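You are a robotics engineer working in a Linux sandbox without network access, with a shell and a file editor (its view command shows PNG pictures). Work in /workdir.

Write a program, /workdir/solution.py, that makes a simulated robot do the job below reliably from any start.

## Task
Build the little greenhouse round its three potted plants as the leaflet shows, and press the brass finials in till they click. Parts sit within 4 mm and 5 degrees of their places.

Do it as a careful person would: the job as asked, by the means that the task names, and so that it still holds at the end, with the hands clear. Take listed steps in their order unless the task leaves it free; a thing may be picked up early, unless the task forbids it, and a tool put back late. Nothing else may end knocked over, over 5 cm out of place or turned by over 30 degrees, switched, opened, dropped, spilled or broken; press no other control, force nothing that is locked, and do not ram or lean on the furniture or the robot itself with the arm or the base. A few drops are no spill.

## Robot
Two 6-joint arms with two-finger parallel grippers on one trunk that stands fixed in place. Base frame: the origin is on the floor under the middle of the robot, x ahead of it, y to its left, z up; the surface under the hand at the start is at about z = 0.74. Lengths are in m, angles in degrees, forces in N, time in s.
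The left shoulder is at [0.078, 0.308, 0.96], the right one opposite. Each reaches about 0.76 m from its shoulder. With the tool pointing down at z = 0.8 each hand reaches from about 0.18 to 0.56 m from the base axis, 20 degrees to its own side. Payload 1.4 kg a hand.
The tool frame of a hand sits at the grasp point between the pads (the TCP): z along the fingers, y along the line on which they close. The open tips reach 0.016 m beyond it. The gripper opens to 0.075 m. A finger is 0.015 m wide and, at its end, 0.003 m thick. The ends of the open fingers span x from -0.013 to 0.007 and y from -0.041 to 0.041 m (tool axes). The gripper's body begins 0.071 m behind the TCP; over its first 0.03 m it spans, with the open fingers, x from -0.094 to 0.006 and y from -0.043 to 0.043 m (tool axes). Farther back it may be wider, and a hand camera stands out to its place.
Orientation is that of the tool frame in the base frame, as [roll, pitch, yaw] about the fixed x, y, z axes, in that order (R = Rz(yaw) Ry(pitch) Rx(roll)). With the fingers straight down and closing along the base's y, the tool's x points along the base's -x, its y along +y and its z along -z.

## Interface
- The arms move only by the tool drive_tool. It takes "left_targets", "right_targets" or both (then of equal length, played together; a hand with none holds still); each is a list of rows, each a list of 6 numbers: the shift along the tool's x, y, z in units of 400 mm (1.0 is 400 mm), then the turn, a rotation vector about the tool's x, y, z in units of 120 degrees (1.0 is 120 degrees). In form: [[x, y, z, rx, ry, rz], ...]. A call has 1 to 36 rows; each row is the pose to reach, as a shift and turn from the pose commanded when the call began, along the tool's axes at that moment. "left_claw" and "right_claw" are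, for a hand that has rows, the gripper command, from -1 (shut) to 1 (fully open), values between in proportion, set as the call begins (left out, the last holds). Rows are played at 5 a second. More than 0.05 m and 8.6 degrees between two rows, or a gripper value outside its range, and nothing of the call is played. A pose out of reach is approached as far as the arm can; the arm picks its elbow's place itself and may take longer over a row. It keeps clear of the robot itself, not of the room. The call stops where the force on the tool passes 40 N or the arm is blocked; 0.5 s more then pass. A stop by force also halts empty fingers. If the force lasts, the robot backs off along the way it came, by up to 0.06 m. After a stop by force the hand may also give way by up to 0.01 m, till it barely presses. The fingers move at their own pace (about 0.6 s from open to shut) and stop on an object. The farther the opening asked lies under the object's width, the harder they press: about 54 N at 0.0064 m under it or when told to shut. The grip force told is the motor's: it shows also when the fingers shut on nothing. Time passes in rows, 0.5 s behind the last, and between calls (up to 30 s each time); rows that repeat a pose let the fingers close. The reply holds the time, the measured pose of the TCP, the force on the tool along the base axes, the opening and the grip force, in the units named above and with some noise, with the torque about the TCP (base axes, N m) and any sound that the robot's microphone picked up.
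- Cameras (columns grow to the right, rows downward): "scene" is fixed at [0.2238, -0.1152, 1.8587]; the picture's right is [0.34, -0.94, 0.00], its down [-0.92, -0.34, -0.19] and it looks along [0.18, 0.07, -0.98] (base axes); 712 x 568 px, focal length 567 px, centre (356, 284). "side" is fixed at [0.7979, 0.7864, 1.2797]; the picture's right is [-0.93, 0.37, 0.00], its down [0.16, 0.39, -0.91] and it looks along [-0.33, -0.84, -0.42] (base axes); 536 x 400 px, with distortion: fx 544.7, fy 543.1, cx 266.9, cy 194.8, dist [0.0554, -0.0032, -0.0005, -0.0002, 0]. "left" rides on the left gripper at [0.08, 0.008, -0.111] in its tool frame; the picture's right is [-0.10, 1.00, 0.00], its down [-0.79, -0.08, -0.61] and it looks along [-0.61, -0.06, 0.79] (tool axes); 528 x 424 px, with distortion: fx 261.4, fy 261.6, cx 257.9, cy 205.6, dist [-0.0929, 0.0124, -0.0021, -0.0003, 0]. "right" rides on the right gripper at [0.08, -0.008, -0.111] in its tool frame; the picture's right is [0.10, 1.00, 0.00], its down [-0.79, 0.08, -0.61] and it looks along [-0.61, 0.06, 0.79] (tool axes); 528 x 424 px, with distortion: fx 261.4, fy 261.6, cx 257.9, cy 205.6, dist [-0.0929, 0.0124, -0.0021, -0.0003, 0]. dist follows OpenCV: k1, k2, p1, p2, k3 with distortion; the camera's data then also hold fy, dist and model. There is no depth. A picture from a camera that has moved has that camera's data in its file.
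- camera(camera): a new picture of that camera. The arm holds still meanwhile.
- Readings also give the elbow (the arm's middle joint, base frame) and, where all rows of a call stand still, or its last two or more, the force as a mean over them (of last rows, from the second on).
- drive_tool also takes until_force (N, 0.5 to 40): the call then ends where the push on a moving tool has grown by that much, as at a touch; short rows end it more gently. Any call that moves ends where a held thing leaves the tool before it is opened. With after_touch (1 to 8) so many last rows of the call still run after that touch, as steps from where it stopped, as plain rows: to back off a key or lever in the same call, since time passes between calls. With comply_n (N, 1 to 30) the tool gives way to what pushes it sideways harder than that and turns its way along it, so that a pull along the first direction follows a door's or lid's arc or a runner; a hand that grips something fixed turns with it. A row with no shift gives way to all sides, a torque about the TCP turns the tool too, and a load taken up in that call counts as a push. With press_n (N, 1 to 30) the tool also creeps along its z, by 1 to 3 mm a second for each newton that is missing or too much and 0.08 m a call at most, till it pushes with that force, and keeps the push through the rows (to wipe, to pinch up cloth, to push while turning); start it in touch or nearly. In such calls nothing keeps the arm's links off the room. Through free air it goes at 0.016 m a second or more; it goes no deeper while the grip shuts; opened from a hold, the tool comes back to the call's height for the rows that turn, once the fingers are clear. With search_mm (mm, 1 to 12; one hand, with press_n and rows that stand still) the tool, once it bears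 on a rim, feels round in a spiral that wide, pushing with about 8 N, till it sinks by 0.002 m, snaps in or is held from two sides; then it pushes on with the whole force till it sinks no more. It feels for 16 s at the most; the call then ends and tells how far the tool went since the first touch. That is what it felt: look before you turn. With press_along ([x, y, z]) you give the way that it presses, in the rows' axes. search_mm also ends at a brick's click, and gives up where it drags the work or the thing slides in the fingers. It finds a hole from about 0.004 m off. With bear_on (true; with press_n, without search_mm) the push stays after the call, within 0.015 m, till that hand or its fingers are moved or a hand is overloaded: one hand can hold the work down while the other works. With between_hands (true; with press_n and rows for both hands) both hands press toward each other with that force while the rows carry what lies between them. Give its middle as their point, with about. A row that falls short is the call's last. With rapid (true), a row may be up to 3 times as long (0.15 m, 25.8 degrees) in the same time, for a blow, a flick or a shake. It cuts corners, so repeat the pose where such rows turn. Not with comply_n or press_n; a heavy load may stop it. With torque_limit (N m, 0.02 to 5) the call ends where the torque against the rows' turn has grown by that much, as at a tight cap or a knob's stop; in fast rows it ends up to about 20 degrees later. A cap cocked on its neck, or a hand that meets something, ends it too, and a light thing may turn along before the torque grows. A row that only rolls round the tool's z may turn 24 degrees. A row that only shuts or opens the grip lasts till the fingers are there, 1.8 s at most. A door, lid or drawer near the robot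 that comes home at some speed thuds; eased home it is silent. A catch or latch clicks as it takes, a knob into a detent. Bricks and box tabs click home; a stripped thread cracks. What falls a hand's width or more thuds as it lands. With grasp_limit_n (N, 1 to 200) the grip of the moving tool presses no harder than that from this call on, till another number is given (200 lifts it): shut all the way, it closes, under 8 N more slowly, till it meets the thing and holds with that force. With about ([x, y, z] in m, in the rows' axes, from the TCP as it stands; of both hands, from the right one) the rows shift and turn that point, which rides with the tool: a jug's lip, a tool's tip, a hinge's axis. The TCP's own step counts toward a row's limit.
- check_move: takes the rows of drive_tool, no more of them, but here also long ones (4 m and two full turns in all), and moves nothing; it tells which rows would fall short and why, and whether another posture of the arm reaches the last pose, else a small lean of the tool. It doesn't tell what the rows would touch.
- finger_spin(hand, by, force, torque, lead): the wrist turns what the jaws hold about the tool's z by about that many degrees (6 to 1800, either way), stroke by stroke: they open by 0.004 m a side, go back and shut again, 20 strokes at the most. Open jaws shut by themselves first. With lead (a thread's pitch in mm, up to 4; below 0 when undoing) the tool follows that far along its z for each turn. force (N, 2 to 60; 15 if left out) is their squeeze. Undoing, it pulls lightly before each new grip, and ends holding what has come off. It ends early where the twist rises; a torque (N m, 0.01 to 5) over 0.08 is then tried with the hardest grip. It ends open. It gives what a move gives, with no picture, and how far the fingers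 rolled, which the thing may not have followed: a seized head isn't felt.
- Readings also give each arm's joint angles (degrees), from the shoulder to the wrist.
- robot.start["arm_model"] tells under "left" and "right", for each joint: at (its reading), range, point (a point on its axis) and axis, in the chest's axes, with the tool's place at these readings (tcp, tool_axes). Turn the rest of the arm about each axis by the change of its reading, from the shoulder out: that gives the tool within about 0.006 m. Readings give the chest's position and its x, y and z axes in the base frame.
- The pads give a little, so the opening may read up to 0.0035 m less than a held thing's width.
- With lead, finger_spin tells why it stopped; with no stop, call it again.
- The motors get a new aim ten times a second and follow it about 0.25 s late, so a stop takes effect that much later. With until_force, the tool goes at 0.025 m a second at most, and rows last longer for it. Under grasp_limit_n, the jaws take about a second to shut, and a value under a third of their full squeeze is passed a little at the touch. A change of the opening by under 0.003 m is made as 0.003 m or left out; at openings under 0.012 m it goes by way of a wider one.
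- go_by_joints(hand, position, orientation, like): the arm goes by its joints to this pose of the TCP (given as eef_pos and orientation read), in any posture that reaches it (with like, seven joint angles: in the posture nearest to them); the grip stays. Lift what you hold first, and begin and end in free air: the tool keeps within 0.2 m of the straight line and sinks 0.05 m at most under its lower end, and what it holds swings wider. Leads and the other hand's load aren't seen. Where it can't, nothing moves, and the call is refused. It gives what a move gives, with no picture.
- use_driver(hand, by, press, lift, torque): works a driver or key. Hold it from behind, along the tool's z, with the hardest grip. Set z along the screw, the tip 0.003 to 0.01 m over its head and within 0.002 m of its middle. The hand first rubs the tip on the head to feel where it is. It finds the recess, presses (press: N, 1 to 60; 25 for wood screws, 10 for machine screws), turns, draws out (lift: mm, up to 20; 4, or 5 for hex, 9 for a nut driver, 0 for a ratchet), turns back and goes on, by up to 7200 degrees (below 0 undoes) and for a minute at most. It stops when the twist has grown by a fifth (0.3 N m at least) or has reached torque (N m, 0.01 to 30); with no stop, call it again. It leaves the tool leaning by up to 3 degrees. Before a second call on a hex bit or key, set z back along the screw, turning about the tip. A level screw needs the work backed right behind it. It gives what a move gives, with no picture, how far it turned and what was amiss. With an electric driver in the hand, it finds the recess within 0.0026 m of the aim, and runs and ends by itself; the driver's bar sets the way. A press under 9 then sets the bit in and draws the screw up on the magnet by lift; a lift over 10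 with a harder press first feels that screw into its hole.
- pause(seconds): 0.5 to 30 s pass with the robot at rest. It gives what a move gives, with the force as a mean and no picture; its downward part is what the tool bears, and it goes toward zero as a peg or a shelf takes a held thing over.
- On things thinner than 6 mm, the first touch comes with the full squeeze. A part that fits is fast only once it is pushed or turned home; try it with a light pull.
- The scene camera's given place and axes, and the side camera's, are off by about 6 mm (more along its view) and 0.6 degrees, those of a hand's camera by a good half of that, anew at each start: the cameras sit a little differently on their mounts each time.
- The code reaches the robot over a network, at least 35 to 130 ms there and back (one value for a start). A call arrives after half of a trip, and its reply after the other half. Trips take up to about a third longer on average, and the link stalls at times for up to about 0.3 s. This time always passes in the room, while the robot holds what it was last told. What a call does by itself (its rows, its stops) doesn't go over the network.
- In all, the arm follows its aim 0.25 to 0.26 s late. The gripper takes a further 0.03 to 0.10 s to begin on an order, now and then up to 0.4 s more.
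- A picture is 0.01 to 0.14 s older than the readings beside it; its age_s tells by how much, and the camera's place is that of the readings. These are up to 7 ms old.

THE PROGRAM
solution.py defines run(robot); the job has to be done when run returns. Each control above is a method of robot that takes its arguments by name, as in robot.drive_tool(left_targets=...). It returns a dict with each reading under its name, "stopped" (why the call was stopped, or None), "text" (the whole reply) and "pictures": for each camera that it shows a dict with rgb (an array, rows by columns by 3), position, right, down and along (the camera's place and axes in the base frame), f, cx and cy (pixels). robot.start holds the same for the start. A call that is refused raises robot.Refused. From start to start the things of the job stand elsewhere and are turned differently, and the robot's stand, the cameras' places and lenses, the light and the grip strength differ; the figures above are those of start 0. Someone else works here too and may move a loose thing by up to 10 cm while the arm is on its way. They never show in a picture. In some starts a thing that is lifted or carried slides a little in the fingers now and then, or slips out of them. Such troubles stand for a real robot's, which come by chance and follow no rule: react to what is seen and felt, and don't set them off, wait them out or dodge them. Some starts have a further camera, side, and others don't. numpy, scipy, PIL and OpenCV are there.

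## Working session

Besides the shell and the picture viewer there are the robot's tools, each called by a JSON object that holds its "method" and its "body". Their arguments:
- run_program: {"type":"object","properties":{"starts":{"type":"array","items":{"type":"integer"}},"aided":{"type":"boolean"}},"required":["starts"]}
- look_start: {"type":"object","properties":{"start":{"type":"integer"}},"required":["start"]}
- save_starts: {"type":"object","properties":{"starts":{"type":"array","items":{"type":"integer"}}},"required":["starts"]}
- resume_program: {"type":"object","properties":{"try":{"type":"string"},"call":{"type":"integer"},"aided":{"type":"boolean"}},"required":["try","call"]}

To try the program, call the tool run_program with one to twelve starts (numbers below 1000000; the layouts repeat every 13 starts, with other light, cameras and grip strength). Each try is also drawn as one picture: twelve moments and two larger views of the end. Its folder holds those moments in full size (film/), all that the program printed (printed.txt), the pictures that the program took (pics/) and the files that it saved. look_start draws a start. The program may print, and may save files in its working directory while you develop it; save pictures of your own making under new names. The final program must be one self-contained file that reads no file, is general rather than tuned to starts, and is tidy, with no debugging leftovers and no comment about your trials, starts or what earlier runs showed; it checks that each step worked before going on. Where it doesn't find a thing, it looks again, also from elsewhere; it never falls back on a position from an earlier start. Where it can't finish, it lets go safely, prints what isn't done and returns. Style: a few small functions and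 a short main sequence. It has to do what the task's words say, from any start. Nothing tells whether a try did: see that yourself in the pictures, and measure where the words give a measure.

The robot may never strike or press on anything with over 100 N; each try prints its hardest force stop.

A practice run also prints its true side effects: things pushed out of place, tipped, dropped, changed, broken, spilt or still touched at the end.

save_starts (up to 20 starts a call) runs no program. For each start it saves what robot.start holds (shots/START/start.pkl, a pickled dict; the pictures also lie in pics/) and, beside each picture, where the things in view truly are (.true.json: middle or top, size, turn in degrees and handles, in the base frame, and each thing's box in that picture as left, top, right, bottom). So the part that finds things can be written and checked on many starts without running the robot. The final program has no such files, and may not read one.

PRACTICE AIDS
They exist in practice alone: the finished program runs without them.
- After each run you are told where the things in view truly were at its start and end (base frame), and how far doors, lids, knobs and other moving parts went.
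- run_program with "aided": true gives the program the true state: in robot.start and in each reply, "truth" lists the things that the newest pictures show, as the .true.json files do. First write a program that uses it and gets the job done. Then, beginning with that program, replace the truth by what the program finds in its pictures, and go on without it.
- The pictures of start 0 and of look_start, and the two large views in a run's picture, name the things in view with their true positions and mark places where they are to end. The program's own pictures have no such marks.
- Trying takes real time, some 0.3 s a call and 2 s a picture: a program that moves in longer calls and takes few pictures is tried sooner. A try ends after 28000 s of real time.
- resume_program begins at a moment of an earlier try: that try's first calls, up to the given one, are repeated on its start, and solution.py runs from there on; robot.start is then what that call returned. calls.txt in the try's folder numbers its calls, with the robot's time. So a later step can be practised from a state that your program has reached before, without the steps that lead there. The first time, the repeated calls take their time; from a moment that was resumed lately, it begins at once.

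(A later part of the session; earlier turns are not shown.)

```bash
cd /workdir && cat src/d_arm.py src/i_main.py
```

```text
# ---------------------------------------------------------------- an arm: where it truly is, and moving it against its friction

class Errors:
    """A Kalman filter for how an arm differs from its readings: where it stands, and several terms for each joint."""

    # Degrees for: offset, play, a remainder that holds only nearby, sag, and waves along the joint's range.
    SPREAD = np.radians([2.0, 0.07, 0.25, 0.5, 0.4, 0.4, 0.15, 0.15])
    PLAY, NEARBY = 1, 2

    def __init__(self, hand):
        self.hand = hand
        self.mean = np.zeros(6 + 6 * len(self.SPREAD))
        self.joints = self.mean[6:].reshape(6, -1)
        self.joints[:, self.PLAY] = np.radians(-0.14)
        self.cov = np.diag(np.r_[mm(8, 8, 3), np.radians([0.1, 0.1, 0.6]), np.tile(self.SPREAD, 6)] ** 2)

    @property
    def stand(self):
        return nudge(self.mean[:6])

    def terms(self, q, strain=0.0):
        one = np.ones_like(q)
        lever = jacobian(self.hand, q)[..., 2, :] / 0.5
        return np.stack([one, one * strain, one, lever, np.sin(q), np.cos(q), np.sin(3 * q), np.cos(3 * q)], -1)

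    def offset(self, q, strain=0.0):
        return (self.terms(q, strain) * self.joints).sum(-1)

    def travel(self, change):
        """The nearby remainder fades as the joints move on."""
        keep = np.exp(-norm(change) / np.radians(40)) * 0.99
        nearby = np.arange(6 + self.NEARBY, len(self.mean), len(self.SPREAD))
        self.mean[nearby] *= keep
        self.cov[nearby] *= keep
        self.cov[:, nearby] *= keep
        self.cov[nearby, nearby] += (1 - keep ** 2) * self.SPREAD[self.NEARBY] ** 2

    def slopes(self, q, strain):
        """The tool's shift and turn, in its own axes, for each unknown."""
        T = fk(self.hand, q)
        stand = np.block([[np.eye(3), np.cross(np.eye(3), T[:3, 3]).T], [np.zeros((3, 3)), np.eye(3)]])
        joints = (jacobian(self.hand, q)[..., None] * self.terms(q, strain)).reshape(6, -1)
        return np.kron(np.eye(2), T[:3, :3].T) @ np.c_[stand, joints]

    def learn(self, slopes, before, after, twist):
        gain = self.cov @ slopes.T @ np.linalg.inv(before)
        self.mean += gain @ twist
        self.cov -= gain @ (before - after) @ gain.T


def worst(miss):
    """The largest of the misses sideways, in height and in turn."""
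    return max(norm(miss[:-1, :2].ravel()), norm(miss[:-1, 2]), norm(miss[-1]))


class Arm:
    """Joint angles here are those of the links, as well as they are known; aims are what the motors are told."""

    STIFFNESS = np.array([80, 80, 80, 10, 10, 10.0])

    def __init__(self, shop, hand):
        self.shop, self.hand, self.errors = shop, hand, Errors(hand)
        self.body, *self.fingers = hand_bodies()
        self.links = {k: Body("link", shape) for k, shape in LINKS.items()}
        self.bodies = [self.body] + self.fingers + list(self.links.values())
        self.eye = Body("eye", None, self.body, MOUNTS[hand])
        self.lag = np.radians([[0.5, 1.4, 1.1, 1.0, 0.75, 0.7]] * 2)
        self.strain = np.zeros(6)
        self.held = self.reading = self.aim = None
        self.shunned = []

    def read(self, reply):
        q = np.radians(np.delete(reply[self.hand + "_joint angles"], 2) - JOINT_ZERO) * JOINT_SIGNS[self.hand]
        J = jacobian(self.hand, q)[:3]
        q = q + J.T @ np.linalg.solve(J @ J.T + 0.012 * np.eye(3), reply[self.hand + "_eef_pos"] - fk(self.hand, q)[:3, 3])
        if self.reading is None:
            self.reading = self.aim = q
        self.errors.travel(q - self.reading)
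        self.strain = np.clip(self.strain + (q - self.reading) / np.radians(0.13), -1, 1)
        self.reading, self.opening = q, reply[self.hand + "_opening"]
        self.force = np.array(reply[self.hand + "_force"])
        self.update()

    def update(self):
        self.q = self.reading + self.errors.offset(self.reading, self.strain)
        self.show(self.q)

    def show(self, q):
        """Put the arm's bodies at these joint angles."""
        frames = self.frames(q)
        self.body.put(None, frames[-1])
        for k, link in self.links.items():
            link.put(None, frames[k])
        for s, finger in zip(BOTH, self.fingers):
            finger.put(self.body, pose(s * self.opening / 2 * Y))

    def frames(self, q):
        stand = self.errors.stand
        return [stand @ T for T in chain(self.hand, q)]

    def ik(self, T):
        return ik(self.hand, inv(self.errors.stand) @ T)

    def room(self, q):
        return np.minimum(room(q - self.errors.joints[:, 0]), np.degrees(q[..., 2] - LOW[2]) + 2)

    def balls(self, q, opening):
        """Balls that fill the hand and the links, and how far the hand keeps from its own arm and from where the robot
        would stop it for the sake of its trunk."""
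        frames = self.frames(q)
        hand = hand_balls(frames[-1], opening)
        links = np.concatenate([carried(frames[k], balls) for k, balls in LINK_BALLS.items()], -2)
        own = (norm(links[..., :3] - hand[..., -1:, :3]) - links[..., 3] - hand[..., -1:, 3]).min(-1)
        close = frames[-1][..., 0, 3] < 0.38
        if close.any():
            as_read = hand_balls(fk(self.hand, self.motors(q[close])), np.broadcast_to(opening, close.shape)[close])
            own[close] = np.minimum(own[close], clearance(as_read, [self.shop.trunk], 0.05) - 0.014)
        return np.concatenate([hand, links[..., 1:, :]], -2), own

    def qualms(self, T):
        """A cost for tool poses near those at which something has gone wrong."""
        return sum(1.5 * np.exp(-(norm(T[:, :3, 3] - bad[:3, 3]) / 0.06) ** 2 - norm(rotvec(inv(bad) @ T) / 0.5) ** 2) for bad in self.shunned)

    def hop(self, aim):
        """Give the motors an aim close by. Going by joints stirs the other joints less than a row does. False if refused."""
        T = fk(self.hand, aim)
        angles = Rotation.from_matrix(T[:3, :3]).as_euler("xyz", degrees=True)
        like = np.insert(np.degrees(aim) * JOINT_SIGNS[self.hand] + JOINT_ZERO, 2, 0)
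        try:
            self.shop.call("go_by_joints", hand=self.hand, position=T[:3, 3].tolist(), orientation=angles.tolist(), like=like.tolist())
        except Trouble:
            return False
        self.aim = aim
        self.shop.check_holds()
        return True

    def sync(self):
        """Make the aim known by sending the arm to where it is."""
        self.hop(self.reading)

    def play(self, aims, opening=None, **options):
        """Send the motors through these aims, a row each. False if the robot stopped on the way."""
        rows, last = [], self.aim
        for aim in np.clip(aims, LOW, HIGH):
            T = fk(self.hand, np.linspace(last, aim, 5))
            steps = 4 * twist_of(inv(T[:-1]) @ T[1:])
            count = int(max(norm(steps[:, :3]).max() / 0.046, norm(steps[:, 3:]).max() / np.radians(7.9))) + 1
            rows += list(np.linspace(last, aim, count + 1)[1:])
            last = aim
        if opening is not None:
            options[self.hand + "_claw"] = float(np.clip(2 * opening / OPEN - 1, -1, 1))
        for some in np.array_split(np.array(rows), (len(rows) + 35) // 36):
            twists = twist_of(inv(fk(self.hand, self.aim)) @ fk(self.hand, some)) / np.repeat([0.4, np.radians(120)], 3)
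            stopped = self.shop.call("drive_tool", **{self.hand + "_targets": twists.tolist()}, **options)["stopped"]
            self.aim = self.reading if stopped else some[-1]
            if stopped:
                self.sync()
            self.shop.check_holds()
            if stopped:
                return False
        return True

    def motors(self, q):
        return q - self.errors.offset(q - self.errors.joints[:, 0])

    def slack(self):
        return self.aim - self.motors(self.q)

    def lead(self, lean):
        """How far the aims must be ahead for the joints to move up (lean 1), move down (-1), or rest with the least strain (0)."""
        return (self.lag[0] * (lean + 1) + self.lag[1] * (lean - 1)) / 2

    def aims_for(self, path):
        """Aims that lead each joint by its lag in the way it is going."""
        lean, leans = np.zeros(6), []
        for step in np.diff(np.vstack([self.q, path]), axis=0):
            lean = np.clip(lean + step / np.radians(0.03), -1, 1)
            leans.append(lean)
        return self.motors(path) + self.lead(np.array(leans)), lean

    def follow(self, path, opening=None, free=True, torques=0.0):
        """Go along joint angles. In free air, learn from the end of the move how far each joint lags."""
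        aims, lean = self.aims_for(np.vstack([path, path[-1]]))
        done = self.play(aims + torques / self.STIFFNESS, opening)
        if done and free:
            for lag, s in zip(self.lag, (1, -1)):
                lag += 0.6 * (lean == s) * np.clip(s * self.slack() - lag, -0.01, 0.01)
            self.lag = np.clip(self.lag, np.radians(0.1), np.radians(3.5))
        return done

    def travel(self, corners, opening=None):
        """Make a long move. The robot may fall a little short of its rows on the way, so the aim is made known anew."""
        path = self.paced(corners)
        for some in np.array_split(path, (len(path) + 31) // 32):
            done = self.follow(some, opening) and np.abs(self.q - some[-1]).max() < np.radians(12)
            self.sync()
            if not done:
                break
        return done

    def paced(self, corners, pace=0.04):
        """Rows along straight joint moves through the corners, slower at each of them."""
        rows = []
        for start, end in zip(corners, corners[1:]):
            T = fk(self.hand, np.linspace(start, end, 12))
            steps = twist_of(inv(T[:-1]) @ T[1:])
            way = max(norm(steps[:, :3]).sum(), 0.32 * norm(steps[:, 3:]).sum(), 0.25 * np.abs(end - start).max(), 1e-6)
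            done = 0.0
            while done < way:
                done += min(pace, 0.012 + 0.8 * done, 0.008 + 0.5 * (way - done))
                rows.append(start + min(done / way, 1) * (end - start))
        return np.array(rows)

    def straight(self, T, pace):
        """Joint angles along a straight move of the tool."""
        start = self.body.pose
        twist = twist_of(inv(start) @ T)
        count = int(max(norm(twist[:3]), 0.3 * norm(twist[3:])) / pace) + 1
        return self.ik(start @ nudge(np.linspace(0, 1, count + 1)[1:, None] * twist))

    def line(self, T, pace=0.01, free=True, torques=0.0):
        path = self.straight(T, pace)
        if np.abs(np.diff(np.vstack([self.q, path]), axis=0)).max() > np.radians(30):
            raise Trouble(f"the {self.hand} arm can't go straight there")
        return self.follow(path, None, free, torques)

    def grip(self, opening, force=200):
        return self.play([self.aim] * (2 if force > 60 else 6), opening, grasp_limit_n=force)

    def relax(self):
        """Ease the joints till their friction alone holds them, so that nothing springs when the fingers let go."""
        eased = self.motors(self.q) + np.clip(self.slack(), 0.7 * self.lead(-1), 0.7 * self.lead(1))
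        if np.abs(eased - self.aim).max() > np.radians(0.2) and not self.hop(eased):
            self.play([eased])

    def ghost(self, T):
        """Bodies that stand for the arm with its tool at another pose."""
        self.show(self.ik(T))
        bodies = [Body(b.name, b.shape, None, b.pose) for b in self.bodies]
        self.show(self.q)
        return bodies

    def misses(self, T, points):
        """How far points of the tool frame have to go yet for the tool to be at a pose."""
        return apply(T, points) - apply(self.body.pose, points)

    def over(self, T, height):
        """The tool pose from which the shoulder alone lowers the tool to a pose."""
        q = self.ik(T)
        return self.frames(q + height / jacobian(self.hand, q)[2, 1] * np.eye(6)[1])[-1]

    def dip(self, depth):
        """Lower the tool by the shoulder alone: the other joints stay stuck, so the tool keeps its line."""
        steps = np.linspace(0, depth, int(abs(depth) / 0.003) + 2)[1:, None]
        return self.follow(self.q - steps / jacobian(self.hand, self.q)[2, 1] * np.eye(6)[1], free=False)

    def amiss(self, T, points, within):
        """How far the tool is off a pose, and how each joint changes that, in units of what is allowed sideways, in height
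        and in turn. Sideways counts what a dip would leave."""
        here, J = self.body.pose, jacobian(self.hand, self.q)
        moves = J[:3].T + np.cross(J[3:].T, (apply(here, points) - here[:3, 3])[:, None])
        down = moves[:, 1].mean(0)
        W = (np.eye(3) - np.outer(Z, down * (1, 1, 0) / down[2])) / np.array([within[0], within[0], within[1]]) / np.sqrt(len(points))
        return (np.vstack([self.misses(T, points) @ W, rotvec(T @ inv(here)) / within[2]]),
                np.concatenate([(moves @ W).transpose(0, 2, 1), J[None, 3:] / within[2]]))

    def settle(self, T, points, within, tries=14):
        """Bring the tool to a pose. Every joint that is moved sticks and slips a little, so each try moves only those
        that are needed."""
        for _ in range(tries):
            miss, A = self.amiss(T, points, within)
            if worst(miss) < 1:
                return True
            scatter = np.radians([0.06, 0.15, 0.1, 0.12, 0.16, 0.22] + np.array([0, 0.12, 0.3, 0.12, 0, 0]) / np.cos(min(self.q[2] - 0.24, 0)))
            options = []
            for used in itertools.product((0, 1), repeat=6):
                B = (A * used).reshape(-1, 6)
                step = np.linalg.solve(B.T @ B + 100 * np.eye(6), B.T @ miss.ravel())
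                left = miss - A @ step
                options.append((np.sum(left ** 2) + np.sum((B * scatter) ** 2) + 1e3 * max(worst(left) - 0.8, 0), list(step)))
            if not self.follow(self.q + np.array(min(options)[1])[None]):
                break
        return False

    def torques(self, forces, points):
        """What the joints bear when points of the tool frame exert these forces."""
        lever = apply(self.body.pose, points).mean(0) - self.body.pose[:3, 3]
        return np.concatenate([forces, np.cross(lever, forces)], -1) @ jacobian(self.hand, self.q)

    def push(self, force, points, sway=0.0):
        """Bear down on points of the tool frame by the give of the joints, swaying once round by a share of the force."""
        ring = turn(Z, np.arange(0, 450, 45)) @ X * sway * force
        torques = self.torques(np.vstack([np.outer([0.3, 0.6, 1], -force * Z), ring[:len(ring) * bool(sway)] - force * Z, -force * Z]), points)
        return self.play(self.motors(self.q) + torques / self.STIFFNESS + self.lead(np.clip(torques / 0.15, -1, 1)))


def build(shop):
    """Go through the leaflet in its order, as far as that works. Gives the number of steps that are done."""
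    for done, (name, place, depth) in enumerate(STEPS):
        if not fit(shop, name, place, depth / 1000):
            return done
    return len(STEPS)


def run(robot):
    shop, done = Shop(robot), 0
    try:
        survey(shop)
        done = build(shop)
    except Trouble as trouble:
        print(f"Stopped: {trouble}.")
    finally:
        stand_down(shop)
        left = [name for name, _, _ in STEPS[done:]]
        print(f"Not built in: {', '.join(left)}." if left else "The greenhouse is built.")
```

```bash
cd /workdir && cat src/e_shop.py
```

```text
# ---------------------------------------------------------------- the workplace: what is where, looking at it, and getting about in it

STANDOFF = 0.035


class Trouble(Exception):
    """A step did not work as planned; the caller looks again and tries anew."""


def sliding(millimetres):
    """The doubt about the base when it may have slid so far on the mat."""
    return doubt((millimetres, millimetres, 0.02), (0.01, 0.01, 0.5 * millimetres))


class Part(Body):
    def __init__(self, name, parent, local, unsure):
        super().__init__(name, KINDS[name].shape)
        self.kind, self.home, self.width = KINDS[name], None, 0.0
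        self.shown = self.due = self.plain = 0.0  # share of its edges in the last look, their number, and the share from overhead
        self.put(parent, local, unsure)

    def middle(self):
        return apply(self.pose, self.shape.middle)[0]

    def feet(self):
        return apply(self.local, self.kind.feet)

    def slip(self, millimetres, degrees):
        """The doubt that comes of sliding between the pads, or about on what the part stands on."""
        square, pivot = (Y, 0 * Z) if self.parent.name == "hand" else (Z, apply(self.local, self.shape.middle)[0])
        carry = adjoint(inv(self.local) @ pose(pivot))
        return carry @ doubt(millimetres * (1 - square), degrees * square) @ carry.T

    def unsettle(self, millimetres, degrees):
        self.doubt = self.doubt + self.slip(millimetres, degrees) + doubt(millimetres / 4, degrees / 4)


class Shop:
    def __init__(self, robot):
        self.robot, self.random = robot, np.random.default_rng(0)
        self.arms = [Arm(self, hand) for hand in HANDS]
        for arm in self.arms:
            arm.read(robot.start)
            arm.lens = View(robot.start["pictures"][arm.hand], arm.eye)
        self.mat, self.trunk = Body("mat", mat_shape()), Body("trunk", TRUNK)
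        self.base, self.room = Body("base", base_shape(), self.mat), Body("room", surroundings())
        self.base.doubt, self.stance = sliding(0.5), np.eye(4)
        self.parts, self.mirages, self.leads, self.given_up, self.heard, self.overhead = [], [], [], [], "", None
        self.berths = [(name, self.mat, pose(place)) for name, place in RACKED]

    def call(self, control, **arguments):
        try:
            reply = getattr(self.robot, control)(**arguments)
        except self.robot.Refused as reason:
            raise Trouble(f"the robot refuses: {reason}") from None
        for arm in self.arms if control != "camera" else ():
            arm.read(reply)
        self.heard += str(reply.get("heard") or "")
        return reply

    def forget(self, part):
        """Give a part up as lost, and note where to look for it first. What is given up twice at one spot is a mirage."""
        self.parts.remove(part)
        self.mirages += [part.middle()] * (part.parent is self.mat)
        self.leads.append(apply(inv(self.mat.pose), part.middle())[0] * (1, 1, 0))
        for arm in self.arms:
            arm.held = None if arm.held is part else arm.held

    def check_holds(self):
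        for arm in self.arms:
            if (part := arm.held) and arm.opening < max(part.width - 0.005, 0.0009):
                self.forget(part)
                raise Trouble(f"the {part.name} has slipped out")

    def jolt(self, millimetres):
        """Allow for the base having slid on the mat."""
        self.base.doubt = self.base.doubt + sliding(millimetres)

    def other(self, arm):
        return self.arms[arm is self.arms[0]]

    def standing(self, but=None):
        """All that is not carried."""
        return [self.mat, self.base, self.room, self.trunk] + [p for p in self.parts if p.hangs_on(self.mat) and p is not but]

    def obstacles(self, arm):
        other = self.other(arm)
        return self.standing() + other.bodies + [other.held] * bool(other.held)

    def everything(self):
        return [self.mat, self.base, self.room, self.trunk] + self.parts + self.arms[0].bodies + self.arms[1].bodies

    def picture(self, camera):
        return self.call("camera", camera=camera)["pictures"][camera]

    def view(self, arm):
        return View(self.picture(arm.hand), arm.eye)

    def look(self, arms, wanted=None):
        """Take pictures from these hands, and fit the hands and the parts in sight to them. True if the wanted part shows."""
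        views, scene = [self.view(arm) for arm in arms], self.everything()
        movers = [arm for arm in self.arms if arm in arms or (wanted and arm.held is wanted)]
        slopes = [arm.errors.slopes(arm.q, arm.strain) for arm in movers]
        for arm, H in zip(movers, slopes):
            arm.body.doubt = H @ arm.errors.cov @ H.T + doubt(0.1, 0.02)
        loose, built = ([root] + [p for p in self.parts if p.parent is root and p is not wanted] for root in (self.mat, self.base))
        shaken = self.base.doubt[0, 0] > 0.001 ** 2
        for arm, view in zip(arms, views):
            rough_fit(arm.body, outlines([view], loose + built * (not shaken), scene, 8))
        if shaken:
            rough_fit(self.base, outlines(views, built, scene, 6))
        for arm, view in zip(arms, views):
            fine_fit([arm.body] + [self.base] * bool(shaken), outlines([view], loose + built, scene, 8), (5.0, 3.0))
        if shaken:
            refind(self.base, built, views, scene, sliding(6))
        for arm, view in zip(arms, views):
            if support(outlines([view], loose + built, scene, 8)) < 0.25:
                arm.body.local, view.lost = arm.body.expected, True
        if wanted:
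            self.make_out(wanted, views, scene)
        for reaches, spacing in (((3.0,), 6), ((2.0, 1.5), 4)):
            lines = outlines([v for v in views if not v.lost], loose + built, scene, 1.5 * spacing)
            lines += outlines(views, [wanted] * bool(wanted), scene, 0.6 * spacing)
            parts = [p for p in self.parts if any(o.body is p for o in lines)]
            left = fine_fit([arm.body for arm in movers] + parts + [self.base], lines, reaches)
        self.base.put(self.mat, self.base.local, left[-6:, -6:] + sliding(0.1))
        blocks = [left[i:i + 6, i:i + 6] for i in range(0, len(left), 6)]
        for part in self.parts:
            own = [o for o in lines if o.body is part]
            part.shown, part.due = support(own), sum(o.worth.sum() for o in own)
        for part, rest in zip(parts, blocks[len(movers):]):
            part.put(part.parent, *((part.local, rest + doubt(0.2, 0.2)) if part.shown > 0.35 else (part.expected, part.doubt)))
        for arm, H, rest in zip(movers, slopes, blocks):
            arm.errors.learn(H, arm.body.doubt, rest, twist_of(inv(arm.body.expected) @ arm.body.local))
            arm.update()
        return bool(wanted) and wanted.shown > 0.4

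    def make_out(self, part, views, scene):
        """Get a part near its pose in the pictures. It may have slid or swung, and one that lies may be the other way round."""
        middle, unsure, tries = apply(part.local, part.shape.middle)[0], part.doubt, []
        reversible = part.parent is self.mat and part.name in ("finial", "post") and abs(part.local[2, 2]) < 0.5
        starts = [part.local] + [pose(middle, turn(Z, 180)) @ pose(-middle) @ part.local] * int(reversible)
        swung = []
        if part.parent is self.base:
            starts += [pose(drop * Z) @ part.local for drop in part.kind.drops[1:]]
            part.doubt, lines = doubt(0.6, 0.5), outlines(views, [part], scene, 3)
            fine_fit([part], lines, (3.0, 2.0))
            tries.append((support(lines) + 0.15 * (support(lines) > 0.45), starts[0], part.local, part.doubt))
        if part.parent.name == "hand":
            down = -part.parent.pose[2, :3] * (1, 0, 1)
            swung = [pose(way * down, turn(Y, angle)) @ part.local for way in (0, 0.012) for angle in (0, -18, 18, -40, 40)][1:]
        for wide, enough, some in ((0, 1, starts), (1, 0.72, starts), (1, 0.45, swung)):
            for start in some if max([t[0] for t in tries], default=0) <= enough else ():
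                part.put(part.parent, start)
                part.doubt = unsure + wide * part.slip(6, 7)
                for unknown in [part.slip(6, 7) + doubt(0.1, 0.1)] * wide + [unsure + doubt(1.0, 0.7)]:
                    rough_fit(part, outlines(views, [part], scene, 3), unknown)
                for reach in (4.0, 2.5):
                    lines = outlines(views, [part], scene, 3)
                    fine_fit([part], lines, (reach,))
                tries.append((support(lines) - 0.06 * wide - 0.06 * (some is swung), start, part.local, part.doubt))
        _, part.expected, part.local, part.doubt = max(tries, key=lambda t: t[0])

    def insight(self, arm, part, free):
        """What a look from an arm would tell of some bodies, going by the edges near the feet of a held part."""
        feet, H = apply(part.pose, part.kind.feet), 0
        near = [b for b in [self.base] + self.parts if b.shape.distance(apply(inv(b.pose), feet)).min() < 0.04]
        for o in outlines([arm.lens], near, self.everything(), 6):
            J = np.einsum("ni,nij->nj", o.normal, o.motion(free))
            away = norm(apply(o.body.pose, o.points)[:, None] - feet).min(1)
            H = H + J.T @ (J * (o.worth * o.sure / (1 + (away / 0.03) ** 2))[:, None])
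        return H

    def blur(self, arm, T, ways):
        """For each set of joint angles of the other arm, the doubt that a look would leave about the feet of a part held at a pose."""
        part, watcher, blurs = arm.held, self.other(arm), []
        arm.show(arm.ik(T))
        free, feet = [arm.body, part, watcher.body], apply(part.pose, part.kind.feet)
        known = np.linalg.inv(block_diag(doubt(3, 1), part.slip(3, 4) + doubt(1, 1), doubt(3, 1))) + self.insight(arm, part, free)
        J = np.concatenate([shifts(body.pose, feet) for body in free[:2]], 2) * np.array([1, 1, 0.4])[:, None]
        for q in ways:
            watcher.show(q)
            left = np.linalg.inv(known + self.insight(watcher, part, free))[:12, :12]
            blurs.append(np.sqrt(np.einsum("nij,jk,nik->n", J, left, J).mean()))
        for each in self.arms:
            each.show(each.q)
        return np.array(blurs)

    def gaps(self, arm, q, opening, bodies):
        """How far the arm and its load keep from the bodies, at each set of joint angles."""
        balls, own = arm.balls(q, opening)
        if arm.held:
            balls = np.concatenate([balls, carried(arm.frames(q)[-1] @ arm.held.local, arm.held.kind.balls)], -2)
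        return np.minimum(clearance(balls, bodies), own + 0.02)

    def kept_upright(self, arm, ways):
        """These ways with more corners, each turned so that the held pot stands upright there."""
        inner = np.concatenate([np.linspace(ways[:, k], ways[:, k + 1], n + 1, axis=1)[:, 1:] for k, n in enumerate((1, 5, 1))], 1)[:, :-1]
        T = arm.frames(inner)[-1] @ arm.held.local
        inner = arm.ik(pose(T[..., :3, 3], rot(np.cross(T[..., :3, 2], Z)) @ T[..., :3, :3]) @ inv(arm.held.local))
        ways = np.concatenate([ways[:, :1], inner, ways[:, -1:]], 1)
        halfway = arm.frames((ways[:, 1:] + ways[:, :-1]) / 2)[-1] @ arm.held.local
        return ways[np.all(arm.room(inner) > 2, 1) & np.all(halfway[..., 2, 2] > 0.93, 1)]

    def route(self, arm, goal, opening):
        """Corners of a clear way to the goal: straight if possible, else the shortest among some random raised ones."""
        bodies, start = self.obstacles(arm), arm.q
        ends = self.gaps(arm, np.array([start, goal]), opening, bodies)
        upright = arm.held and arm.held.name in POTS and (arm.frames(np.array([start, goal]))[-1] @ arm.held.local)[:, 2, 2].min() > 0.95
        lift = np.array([0, -1, 0.1, 0.9, 0, 0])
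        for spread in (0, 0.05, 0.12, 0.2, 0.3, 0.45, 0.15, 0.3):
            count = 80 if spread else 1
            shares = self.random.uniform((0, 0.7), (0.3, 1), (count, 2))[..., None]
            vias = start + shares * (goal - start) + spread * self.random.normal(size=(count, 2, 6))
            vias += (0.35 + spread) * bool(spread) * self.random.uniform(size=(count, 2, 1)) * lift
            vias = np.clip(vias, np.minimum(LOW + 0.12, np.minimum(start, goal)), np.maximum(HIGH - 0.12, np.maximum(start, goal)))
            ways = np.concatenate([np.broadcast_to(start, (count, 1, 6)), vias, np.broadcast_to(goal, (count, 1, 6))], 1)
            ways = self.kept_upright(arm, ways) if upright else ways
            ways = ways[np.argsort(norm(np.diff(ways, axis=1) * (1, 1, 1, 0.6, 0.5, 0.3)).sum(1))]
            for some in (ways[i:i + 8] for i in range(0, len(ways), 8)):
                counts = [14] + [26 // (ways.shape[1] - 3)] * (ways.shape[1] - 3) + [14]
                q = np.concatenate([np.linspace(some[:, k], some[:, k + 1], n, axis=1) for k, n in enumerate(counts)], 1)
                tips = fk(arm.hand, q)[..., :3, 3]
                gone, ahead = tips - tips[:, :1], tips - tips[:, -1:]
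                needed = np.minimum(ends[0] + 0.2 * norm(gone), ends[1] + 0.2 * norm(ahead)) - 0.003
                lowest = np.minimum(tips[:, :1, 2] + 0.5 * norm(gone[..., :2]), tips[:, -1:, 2] + 0.5 * norm(ahead[..., :2])) - 0.01
                clear = np.all((tips[..., 2] > np.minimum(lowest, MAT_TOP + 0.09)) & (q[..., 1] > min(start[1], goal[1], 0) - 0.2), 1)
                clear[clear] = np.all(self.gaps(arm, q[clear], opening, bodies) >= np.minimum(needed[clear], 0.022), 1) if clear.any() else False
                if clear.any():
                    return some[clear.argmax()]
        return None

    def draw_off(self, arm):
        """Move a hand a little backward or upward, by the way with the most room."""
        T = arm.body.pose
        ways = np.array([unit(k * Z - (1 - k) * T[:3, 2] + 1e-6) for k in (0.5, 0.75, 0.25, 1, 0)])
        q = arm.ik(pose(ways[:, None] * STANDOFF * np.array([0.2, 0.45, 0.7, 1])[:, None]) @ T)
        gaps = self.gaps(arm, q, arm.opening, self.obstacles(arm))
        way = ways[(gaps.min(1) + 0.1 * gaps.mean(1) + 0.002 * np.minimum(arm.room(q).min(1) - 2, 0)).argmax()]
        arm.line(pose(STANDOFF * way) @ T, 0.007)

    def go(self, arm, goal, opening=None, alone=False):
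        """Bring an arm to these joint angles, with the other one out of the way if need be."""
        other, width = self.other(arm), max(arm.opening, opening or 0)
        movable = not (alone or other.held)
        if movable and self.gaps(arm, goal[None], width, other.bodies)[0] < 0.025:
            self.park(other)
        if self.gaps(arm, arm.q[None], width, self.obstacles(arm))[0] < 0.008:
            self.draw_off(arm)
        corners = self.route(arm, goal, width)
        if corners is None and movable:
            self.park(other)
            corners = self.route(arm, goal, width)
        if corners is None:
            self.draw_off(arm)
            corners = self.route(arm, goal, width)
        if corners is None or not arm.travel(corners, opening):
            arm.shunned.append(arm.frames(goal)[-1])
            raise Trouble(f"no clear way for the {arm.hand} arm")

    def resting(self, arm):
        return np.radians([55 * SIDE[arm.hand], 0, -5, 75, 0, 0])

    def park(self, arm):
        if norm(arm.q - self.resting(arm)) > 0.15:
            self.go(arm, self.resting(arm), alone=True)

    def clear_away(self):
        """Park both arms, the one with more room first."""
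        for arm in sorted(self.arms, key=lambda a: -SIDE[a.hand] * a.body.pose[1, 3]):
            self.park(arm)

    def watch(self, arm, points, keep_off=(), near=0.2, steep=0.6, judge=None):
        """Bring an arm's camera to where it sees the points best, clear of the given bodies. A judge may add costs of its own."""
        count, middle = 15000, points.mean(0)
        back = turn(Z, self.random.uniform(0, 360, count)) @ turn(Y, self.random.uniform(5, 80, count)) @ Z
        side = unit(np.cross(Z, back))
        aimed = np.stack([side, np.cross(-back, side), -back], -1) @ turn(Z, self.random.uniform(-180, 180, count)) @ turn(X, -19)
        q = np.vstack([arm.q, arm.ik(pose(middle + back * self.random.uniform(near, near + 0.18, (count, 1)), aimed) @ inv(arm.eye.local))])
        q = q[((arm.room(q) > 6) & (np.abs(q[:, 4]) < 1.1)) | (np.arange(len(q)) == 0)][:1000]
        balls, own = arm.balls(q, 0.0)
        clear = (own > 0.01) & (clearance(balls, self.standing() + list(keep_off), 0.04) > 0.03)
        if not clear.any():
            return False
        q = q[clear]
        tools = arm.frames(q)[-1]
        eyes = tools @ arm.eye.local
        seen = apply(inv(eyes), points)
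        framed = (np.abs(seen[..., 0]) < 0.75 * seen[..., 2]) & (np.abs(seen[..., 1] + 0.38 * seen[..., 2]) < 0.32 * seen[..., 2])
        costs = 6 * norm(seen).mean(1) + 4 * (1 - framed.mean(1)) + 0.25 * norm(q - arm.q) + 0.4 * (norm(q - arm.q) > 0) + 2 * arm.qualms(tools)
        costs += 1.5 * (unit(eyes[:, :3, 3] - middle)[:, 2] - steep) ** 2
        best = np.argsort(costs)[:60]
        for i in best:
            rays = points - eyes[i, :3, 3]
            costs[i] += 4 * np.mean(cast(self.standing() + list(keep_off), eyes[i, :3, 3], unit(rays))[0] < norm(rays) - 0.02)
        best = best[np.argsort(costs[best])[:24]]
        goal = q[best[(costs[best] + (judge(q[best]) if judge else 0)).argmin()]]
        if norm(goal - arm.q) > 0:
            self.go(arm, goal, 0.0)
        return True
```

```bash
cd /workdir && cat src/g_find.py
```

```text
# ---------------------------------------------------------------- finding the kit and its loose parts

def camera_pose(picture):
    return pose(picture["position"], np.array([picture["right"], picture["down"], picture["along"]]).T)


def level_grid(low, high, height, grain):
    x, y = np.meshgrid(*(np.arange(a, b + grain / 2, grain) for a, b in zip(low, high)), indexing="ij")
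    return np.stack([x, y, np.full(x.shape, height)], -1)


def from_above(bodies, reach, grain):
    """The height and material of some bodies, seen from straight above on a square grid."""
    half = np.ceil(reach / grain) * grain
    grid = level_grid((-half, -half), (half, half), 0.0, grain)
    depth, material, _ = cast(bodies, 20 * Z, unit(grid.reshape(-1, 3) - 20 * Z))
    return 20 - depth.reshape(grid.shape[:2]), material.reshape(grid.shape[:2])


def scene_view(shop):
    return View(shop.picture("scene"), shop.overhead)


def find_kit(shop, picture):
    """Place the mat, and the scene camera with it. False if the picture does not bear it out."""
    shop.overhead = Body("scene camera")
    shop.overhead.put(None, camera_pose(picture), doubt((6, 6, 10), 0.6))
    view, grid = View(picture, shop.overhead), level_grid((-0.1, -0.9), (1.2, 0.9), MAT_TOP, 0.004)
    tone = sample(view.tones, view.project(grid))
    green = np.clip((-0.12 - tone[..., 1]) / 0.1, 0, 1).astype(np.float32)
    found = []
    for yaw in range(-12, 13, 3):
        shop.mat.put(None, pose(R=turn(Z, yaw)))
        material = from_above([shop.mat, shop.base], 0.48, 0.004)[1]
        mat = (material == MATERIAL["mat"]).astype(np.float32)
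        score = cv2.filter2D(green, -1, 2 * mat - cv2.dilate(mat, np.ones((35, 35))), borderType=cv2.BORDER_CONSTANT)
        found.append((score.max(), yaw, grid.reshape(-1, 3)[score.argmax()]))
    _, yaw, middle = max(found, key=lambda f: f[0])
    shop.mat.put(None, pose(middle, turn(Z, yaw)), doubt((15, 15, 0.3), (0.02, 0.02, 3)))
    shop.room.put(None, shop.mat.pose)
    shop.parts = [Part(name, shop.mat, pose(place), doubt(0.8, 0.8)) for name, place in RACKED]
    for reaches in ((6.0, 4.0), (3.0, 2.0)):
        lines = outlines([view], [shop.mat, shop.base] + shop.parts, shop.everything())
        fine_fit([shop.mat, shop.overhead], lines, reaches)
        shop.room.put(None, shop.mat.pose)
    return support([o for o in lines if o.body is shop.base]) > 0.4


def lying(shape, x, y, R):
    """The pose of a part that lies in this attitude with its middle over a point, and the doubt about it."""
    corners = (shape.corners - shape.middle) @ R.T + (x, y, 0)
    under = corners[corners[:, 2] < corners[:, 2].min() + 0.002]
    inside = [(mm(180, 400) - np.abs(p[..., :2] - mm(-35, 0))).min(-1) for p in (np.array([x, y]), under)]
    height, unsure = (0, 0.5) if inside[0] > 0.003 else (-TABLE_DEPTH, 0.5) if inside[1].max() < -0.003 else (-TABLE_DEPTH / 2, 4)
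    axes = np.kron(np.eye(2), R.T)
    spread = doubt((3, 3, unsure), (2 * unsure, 2 * unsure, np.degrees(0.005 / norm(shape.high - shape.low))))
    return pose((x, y, height - corners[:, 2].min()), R) @ pose(-shape.middle), axes @ spread @ axes.T


def evidence(shop, view, grid, materials):
    """For some materials, how much more the picture looks like them than like the bare mat or table, from 0 to 1."""
    origin, points = view.eye.pose[:3, 3], apply(shop.mat.pose, grid)
    uv = view.project(points)
    coarse = points[::2, ::2]
    behind = cast(shop.everything(), origin, unit(coarse.reshape(-1, 3) - origin))[1].reshape(coarse.shape[:2])
    behind = np.kron(behind, np.ones((2, 2), int))[:len(grid), :grid.shape[1]]
    behind[~view.inside(uv) | (apply(inv(view.eye.pose), points)[..., 2] < 0)] = MATERIAL["clutter"]
    tone = sample(view.tones, uv)
    mat, table = behind == MATERIAL["mat"], np.isin(behind, (MATERIAL["table"], MATERIAL["unknown"]))
    usual = [np.median(tone[ground], 0) if ground.sum() > 200 else TONES[MATERIAL[name]]
             for ground, name in ((mat, "mat"), (behind == MATERIAL["table"], "table"))]
    near = [cv2.dilate(ground.astype(np.uint8), np.ones((5, 5))) > 0 for ground in (mat, table)]
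    bare = np.min([np.where(n, norm(tone - colour), 9) for n, colour in zip(near, usual)], 0)
    free = cv2.erode((mat | table).astype(np.uint8), np.ones((2, 2)))
    tone = tone - usual[0] + TONES[MATERIAL["mat"]]
    return {m: (free * bare / (bare + norm(tone - TONES[m]) + 0.03)).astype(np.float32) for m in materials}


def candidates(shop, view, name, R, count):
    """The places where a part in this attitude looks most likely from above, as (score, x, y, attitude)."""
    kind, grain = KINDS[name], 0.002
    reach = norm(kind.shape.high - kind.shape.middle) + 0.008
    height, material = from_above([Body(name, kind.shape, None, lying(kind.shape, 0, 0, R)[0])], reach, grain / 2)
    there = np.isfinite(height).astype(np.uint8)
    ring = cv2.dilate(there, np.ones((13, 13))) - cv2.dilate(there, np.ones((5, 5)))
    sizes = {m: np.sqrt(np.sum(material == m)) for m in np.unique(material[there > 0])}
    stencils = {m: 4 * ((material == m) / size ** 2 - ring / ring.sum()) * size / sum(sizes.values()) for m, size in sizes.items()}
    grid = level_grid(mm(-300, -460), mm(260, 560), np.median(height[there > 0]) - 0.008 * (name in POTS), grain)
    likely = evidence(shop, view, grid, sizes)
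    yaws = np.arange(0, 360 / len(kind.turns) if R[2, 2] > 0.99 else 360, np.degrees(0.004 / reach))
    scores = np.zeros((len(yaws),) + grid.shape[:2], np.float32)
    for (i, yaw), m in itertools.product(enumerate(yaws), sizes):
        spin = cv2.getRotationMatrix2D((len(there) // 2,) * 2, yaw, 1)
        stencil = cv2.warpAffine(cv2.GaussianBlur(stencils[m], (3, 3), 0), spin, there.shape)[::2, ::2]
        scores[i] += cv2.filter2D(likely[m], -1, stencil, borderType=cv2.BORDER_CONSTANT)
    best, yaw, found = scores.max(0), yaws[scores.argmax(0)], []
    best[shop.room.shape.distance(grid.reshape(-1, 3) * (1, 1, 0)).reshape(best.shape) < 0] = 0
    for _ in range(count):
        i = np.unravel_index(best.argmax(), best.shape)
        found.append((best[i], *grid[i][:2], turn(Z, yaw[i]) @ R))
        best[norm(grid - grid[i]) < 0.015] = 0
    return found


def sightings(shop, view, name):
    """Parts of this name that a view may show, lying about or standing in a berth, each with its merit."""
    kind, close, found = KINDS[name], view.eye is not shop.overhead, []
    guesses = [(score, Part(name, shop.mat, *lying(kind.shape, x, y, attitude))) for R in kind.rests[:1 + close]
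               for score, x, y, attitude in candidates(shop, view, name, R, 5)]
    guesses += [(None, Part(name, parent, place, doubt(1.5, 1.5))) for what, parent, place in shop.berths if what == name and close]
    for score, part in guesses:
        lines = outlines([view], [part], shop.everything() + [part], 2)
        if lines and sum(norm(part.middle() - place) < 0.012 for place in 2 * [p.middle() for p in shop.parts] + shop.mirages) < 2:
            fine_fit([part], lines, (2.5, 2.0))
            part.put(part.parent, part.local, part.doubt)
            borne, others = support(lines), [body for body in shop.standing() if body is not shop.room]
            part.plain = 0 if close else borne
            if score is None:
                found.append((2.5 * (borne - 0.45), part))
            elif borne > 0.5 * close and clearance(carried(pose(0.005 * Z) @ part.pose, kind.balls)[None], others)[0] > -0.005:
                found.append((score * (0.4 + borne), part))
    return found


def search(shop, view, least):
    """Add to the known parts the missing ones that a view shows, the plainest first. Gives them with their merits."""
    names, found = missing(shop), []
    while names:
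        rivals = set(names) & set(POTS) if names[0] in POTS else names[:1]
        merit, part = max([s for name in sorted(rivals) for s in sightings(shop, view, name)], key=lambda s: s[0], default=(0, None))
        if merit > least:
            shop.parts.append(part)
            found.append((merit, part))
            names.remove(part.name)
        else:
            names = [name for name in names if name not in rivals]
    return found


def fit_mount(shop, arm):
    """Find how a hand's camera sits from where it sees the fingers."""
    shots = []
    for opening in (OPEN, 0.02):
        arm.grip(opening)
        shots.append((shop.view(arm), hand_bodies(arm.opening)))
    for _, (palm, *_) in shots:
        palm.put(None, arm.body.pose)
    arm.eye.put(arm.body, MOUNTS[arm.hand], doubt(2.5, 0.25))
    for reaches in ((7.0, 4.0), (3.0, 2.0)):
        fine_fit([arm.eye], [o for view, hand in shots for o in outlines([view], hand[1:], hand)], reaches)


def get_bearings(shop, arm):
    """Learn an arm's errors by looking at the kit from a few sides."""
    for i, middle in enumerate([mm(-20, 60 * SIDE[arm.hand], 20), mm(-90, 200, 20), mm(-40, 0, 20)]):
        shop.watch(arm, apply(shop.mat.pose, middle + mm((-90, -120, 0), (90, 120, 0), (-90, 120, 0), (90, -120, 0))), near=0.3 - 0.03 * i)
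        if i == 0:
            fit_mount(shop, arm)
        shop.look([arm])
    shop.park(arm)


def spare(shop, name):
    return [p for p in shop.parts if p.name == name and p.home is None]


def missing(shop):
    return list((Counter(LOOSE + [name for name, _ in RACKED]) - Counter(p.name for p in shop.parts)).elements())


def peer(shop, spot):
    """Search round a spot of the mat with a hand camera."""
    points = apply(shop.mat.pose, spot + np.c_[0.08 * SQUARE, np.zeros(4)])
    for arm in shop.arms[::1 if points[:, 1].mean() > 0 else -1]:
        if missing(shop) and shop.watch(arm, points, near=0.22, steep=0.9):
            shop.look([arm])
            return search(shop, shop.view(arm), 0.25)


def follow_leads(shop):
    while shop.leads:
        peer(shop, shop.leads.pop())


def take_stock(shop, needed):
    """See from overhead that the spare parts lie where they did, and look for the missing ones: where they were last
    known to be, from overhead, and at last all over the mat."""
    follow_leads(shop)
    shop.clear_away()
    view = scene_view(shop)
    for body, reach in ((shop.mat, 20), (shop.base, 10)):
        refind(body, [b for b in [shop.mat, shop.base] + shop.parts if b.hangs_on(body)], [view], shop.everything(), sliding(reach))
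    for part in [p for p in shop.parts if p.name in LOOSE and p.home is None]:
        before, part.plain = part.plain, support(outlines([view], [part], shop.everything(), 2))
        if part.plain < 0.75 * before - 0.15:
            shop.forget(part)
    for merit, part in search(shop, view, 0.1):
        if merit < 0.3:
            shop.forget(part)
    follow_leads(shop)
    if missing(shop) != shop.given_up or not spare(shop, needed):
        for y, x in itertools.product((420, 270, 120, -30, -180, -330), (-180, 10)):
            peer(shop, mm(x, y, 0))
        shop.mirages = [] if missing(shop) else shop.mirages
    shop.given_up = missing(shop)


def survey(shop):
    for arm in shop.arms:
        arm.sync()
        arm.travel(np.array([arm.q, shop.resting(arm)]))
    if not any(find_kit(shop, shop.picture("scene")) for _ in range(3)):
        raise Trouble("the kit is not in sight")
    search(shop, scene_view(shop), 0.3)
    for arm in shop.arms:
        get_bearings(shop, arm)
```

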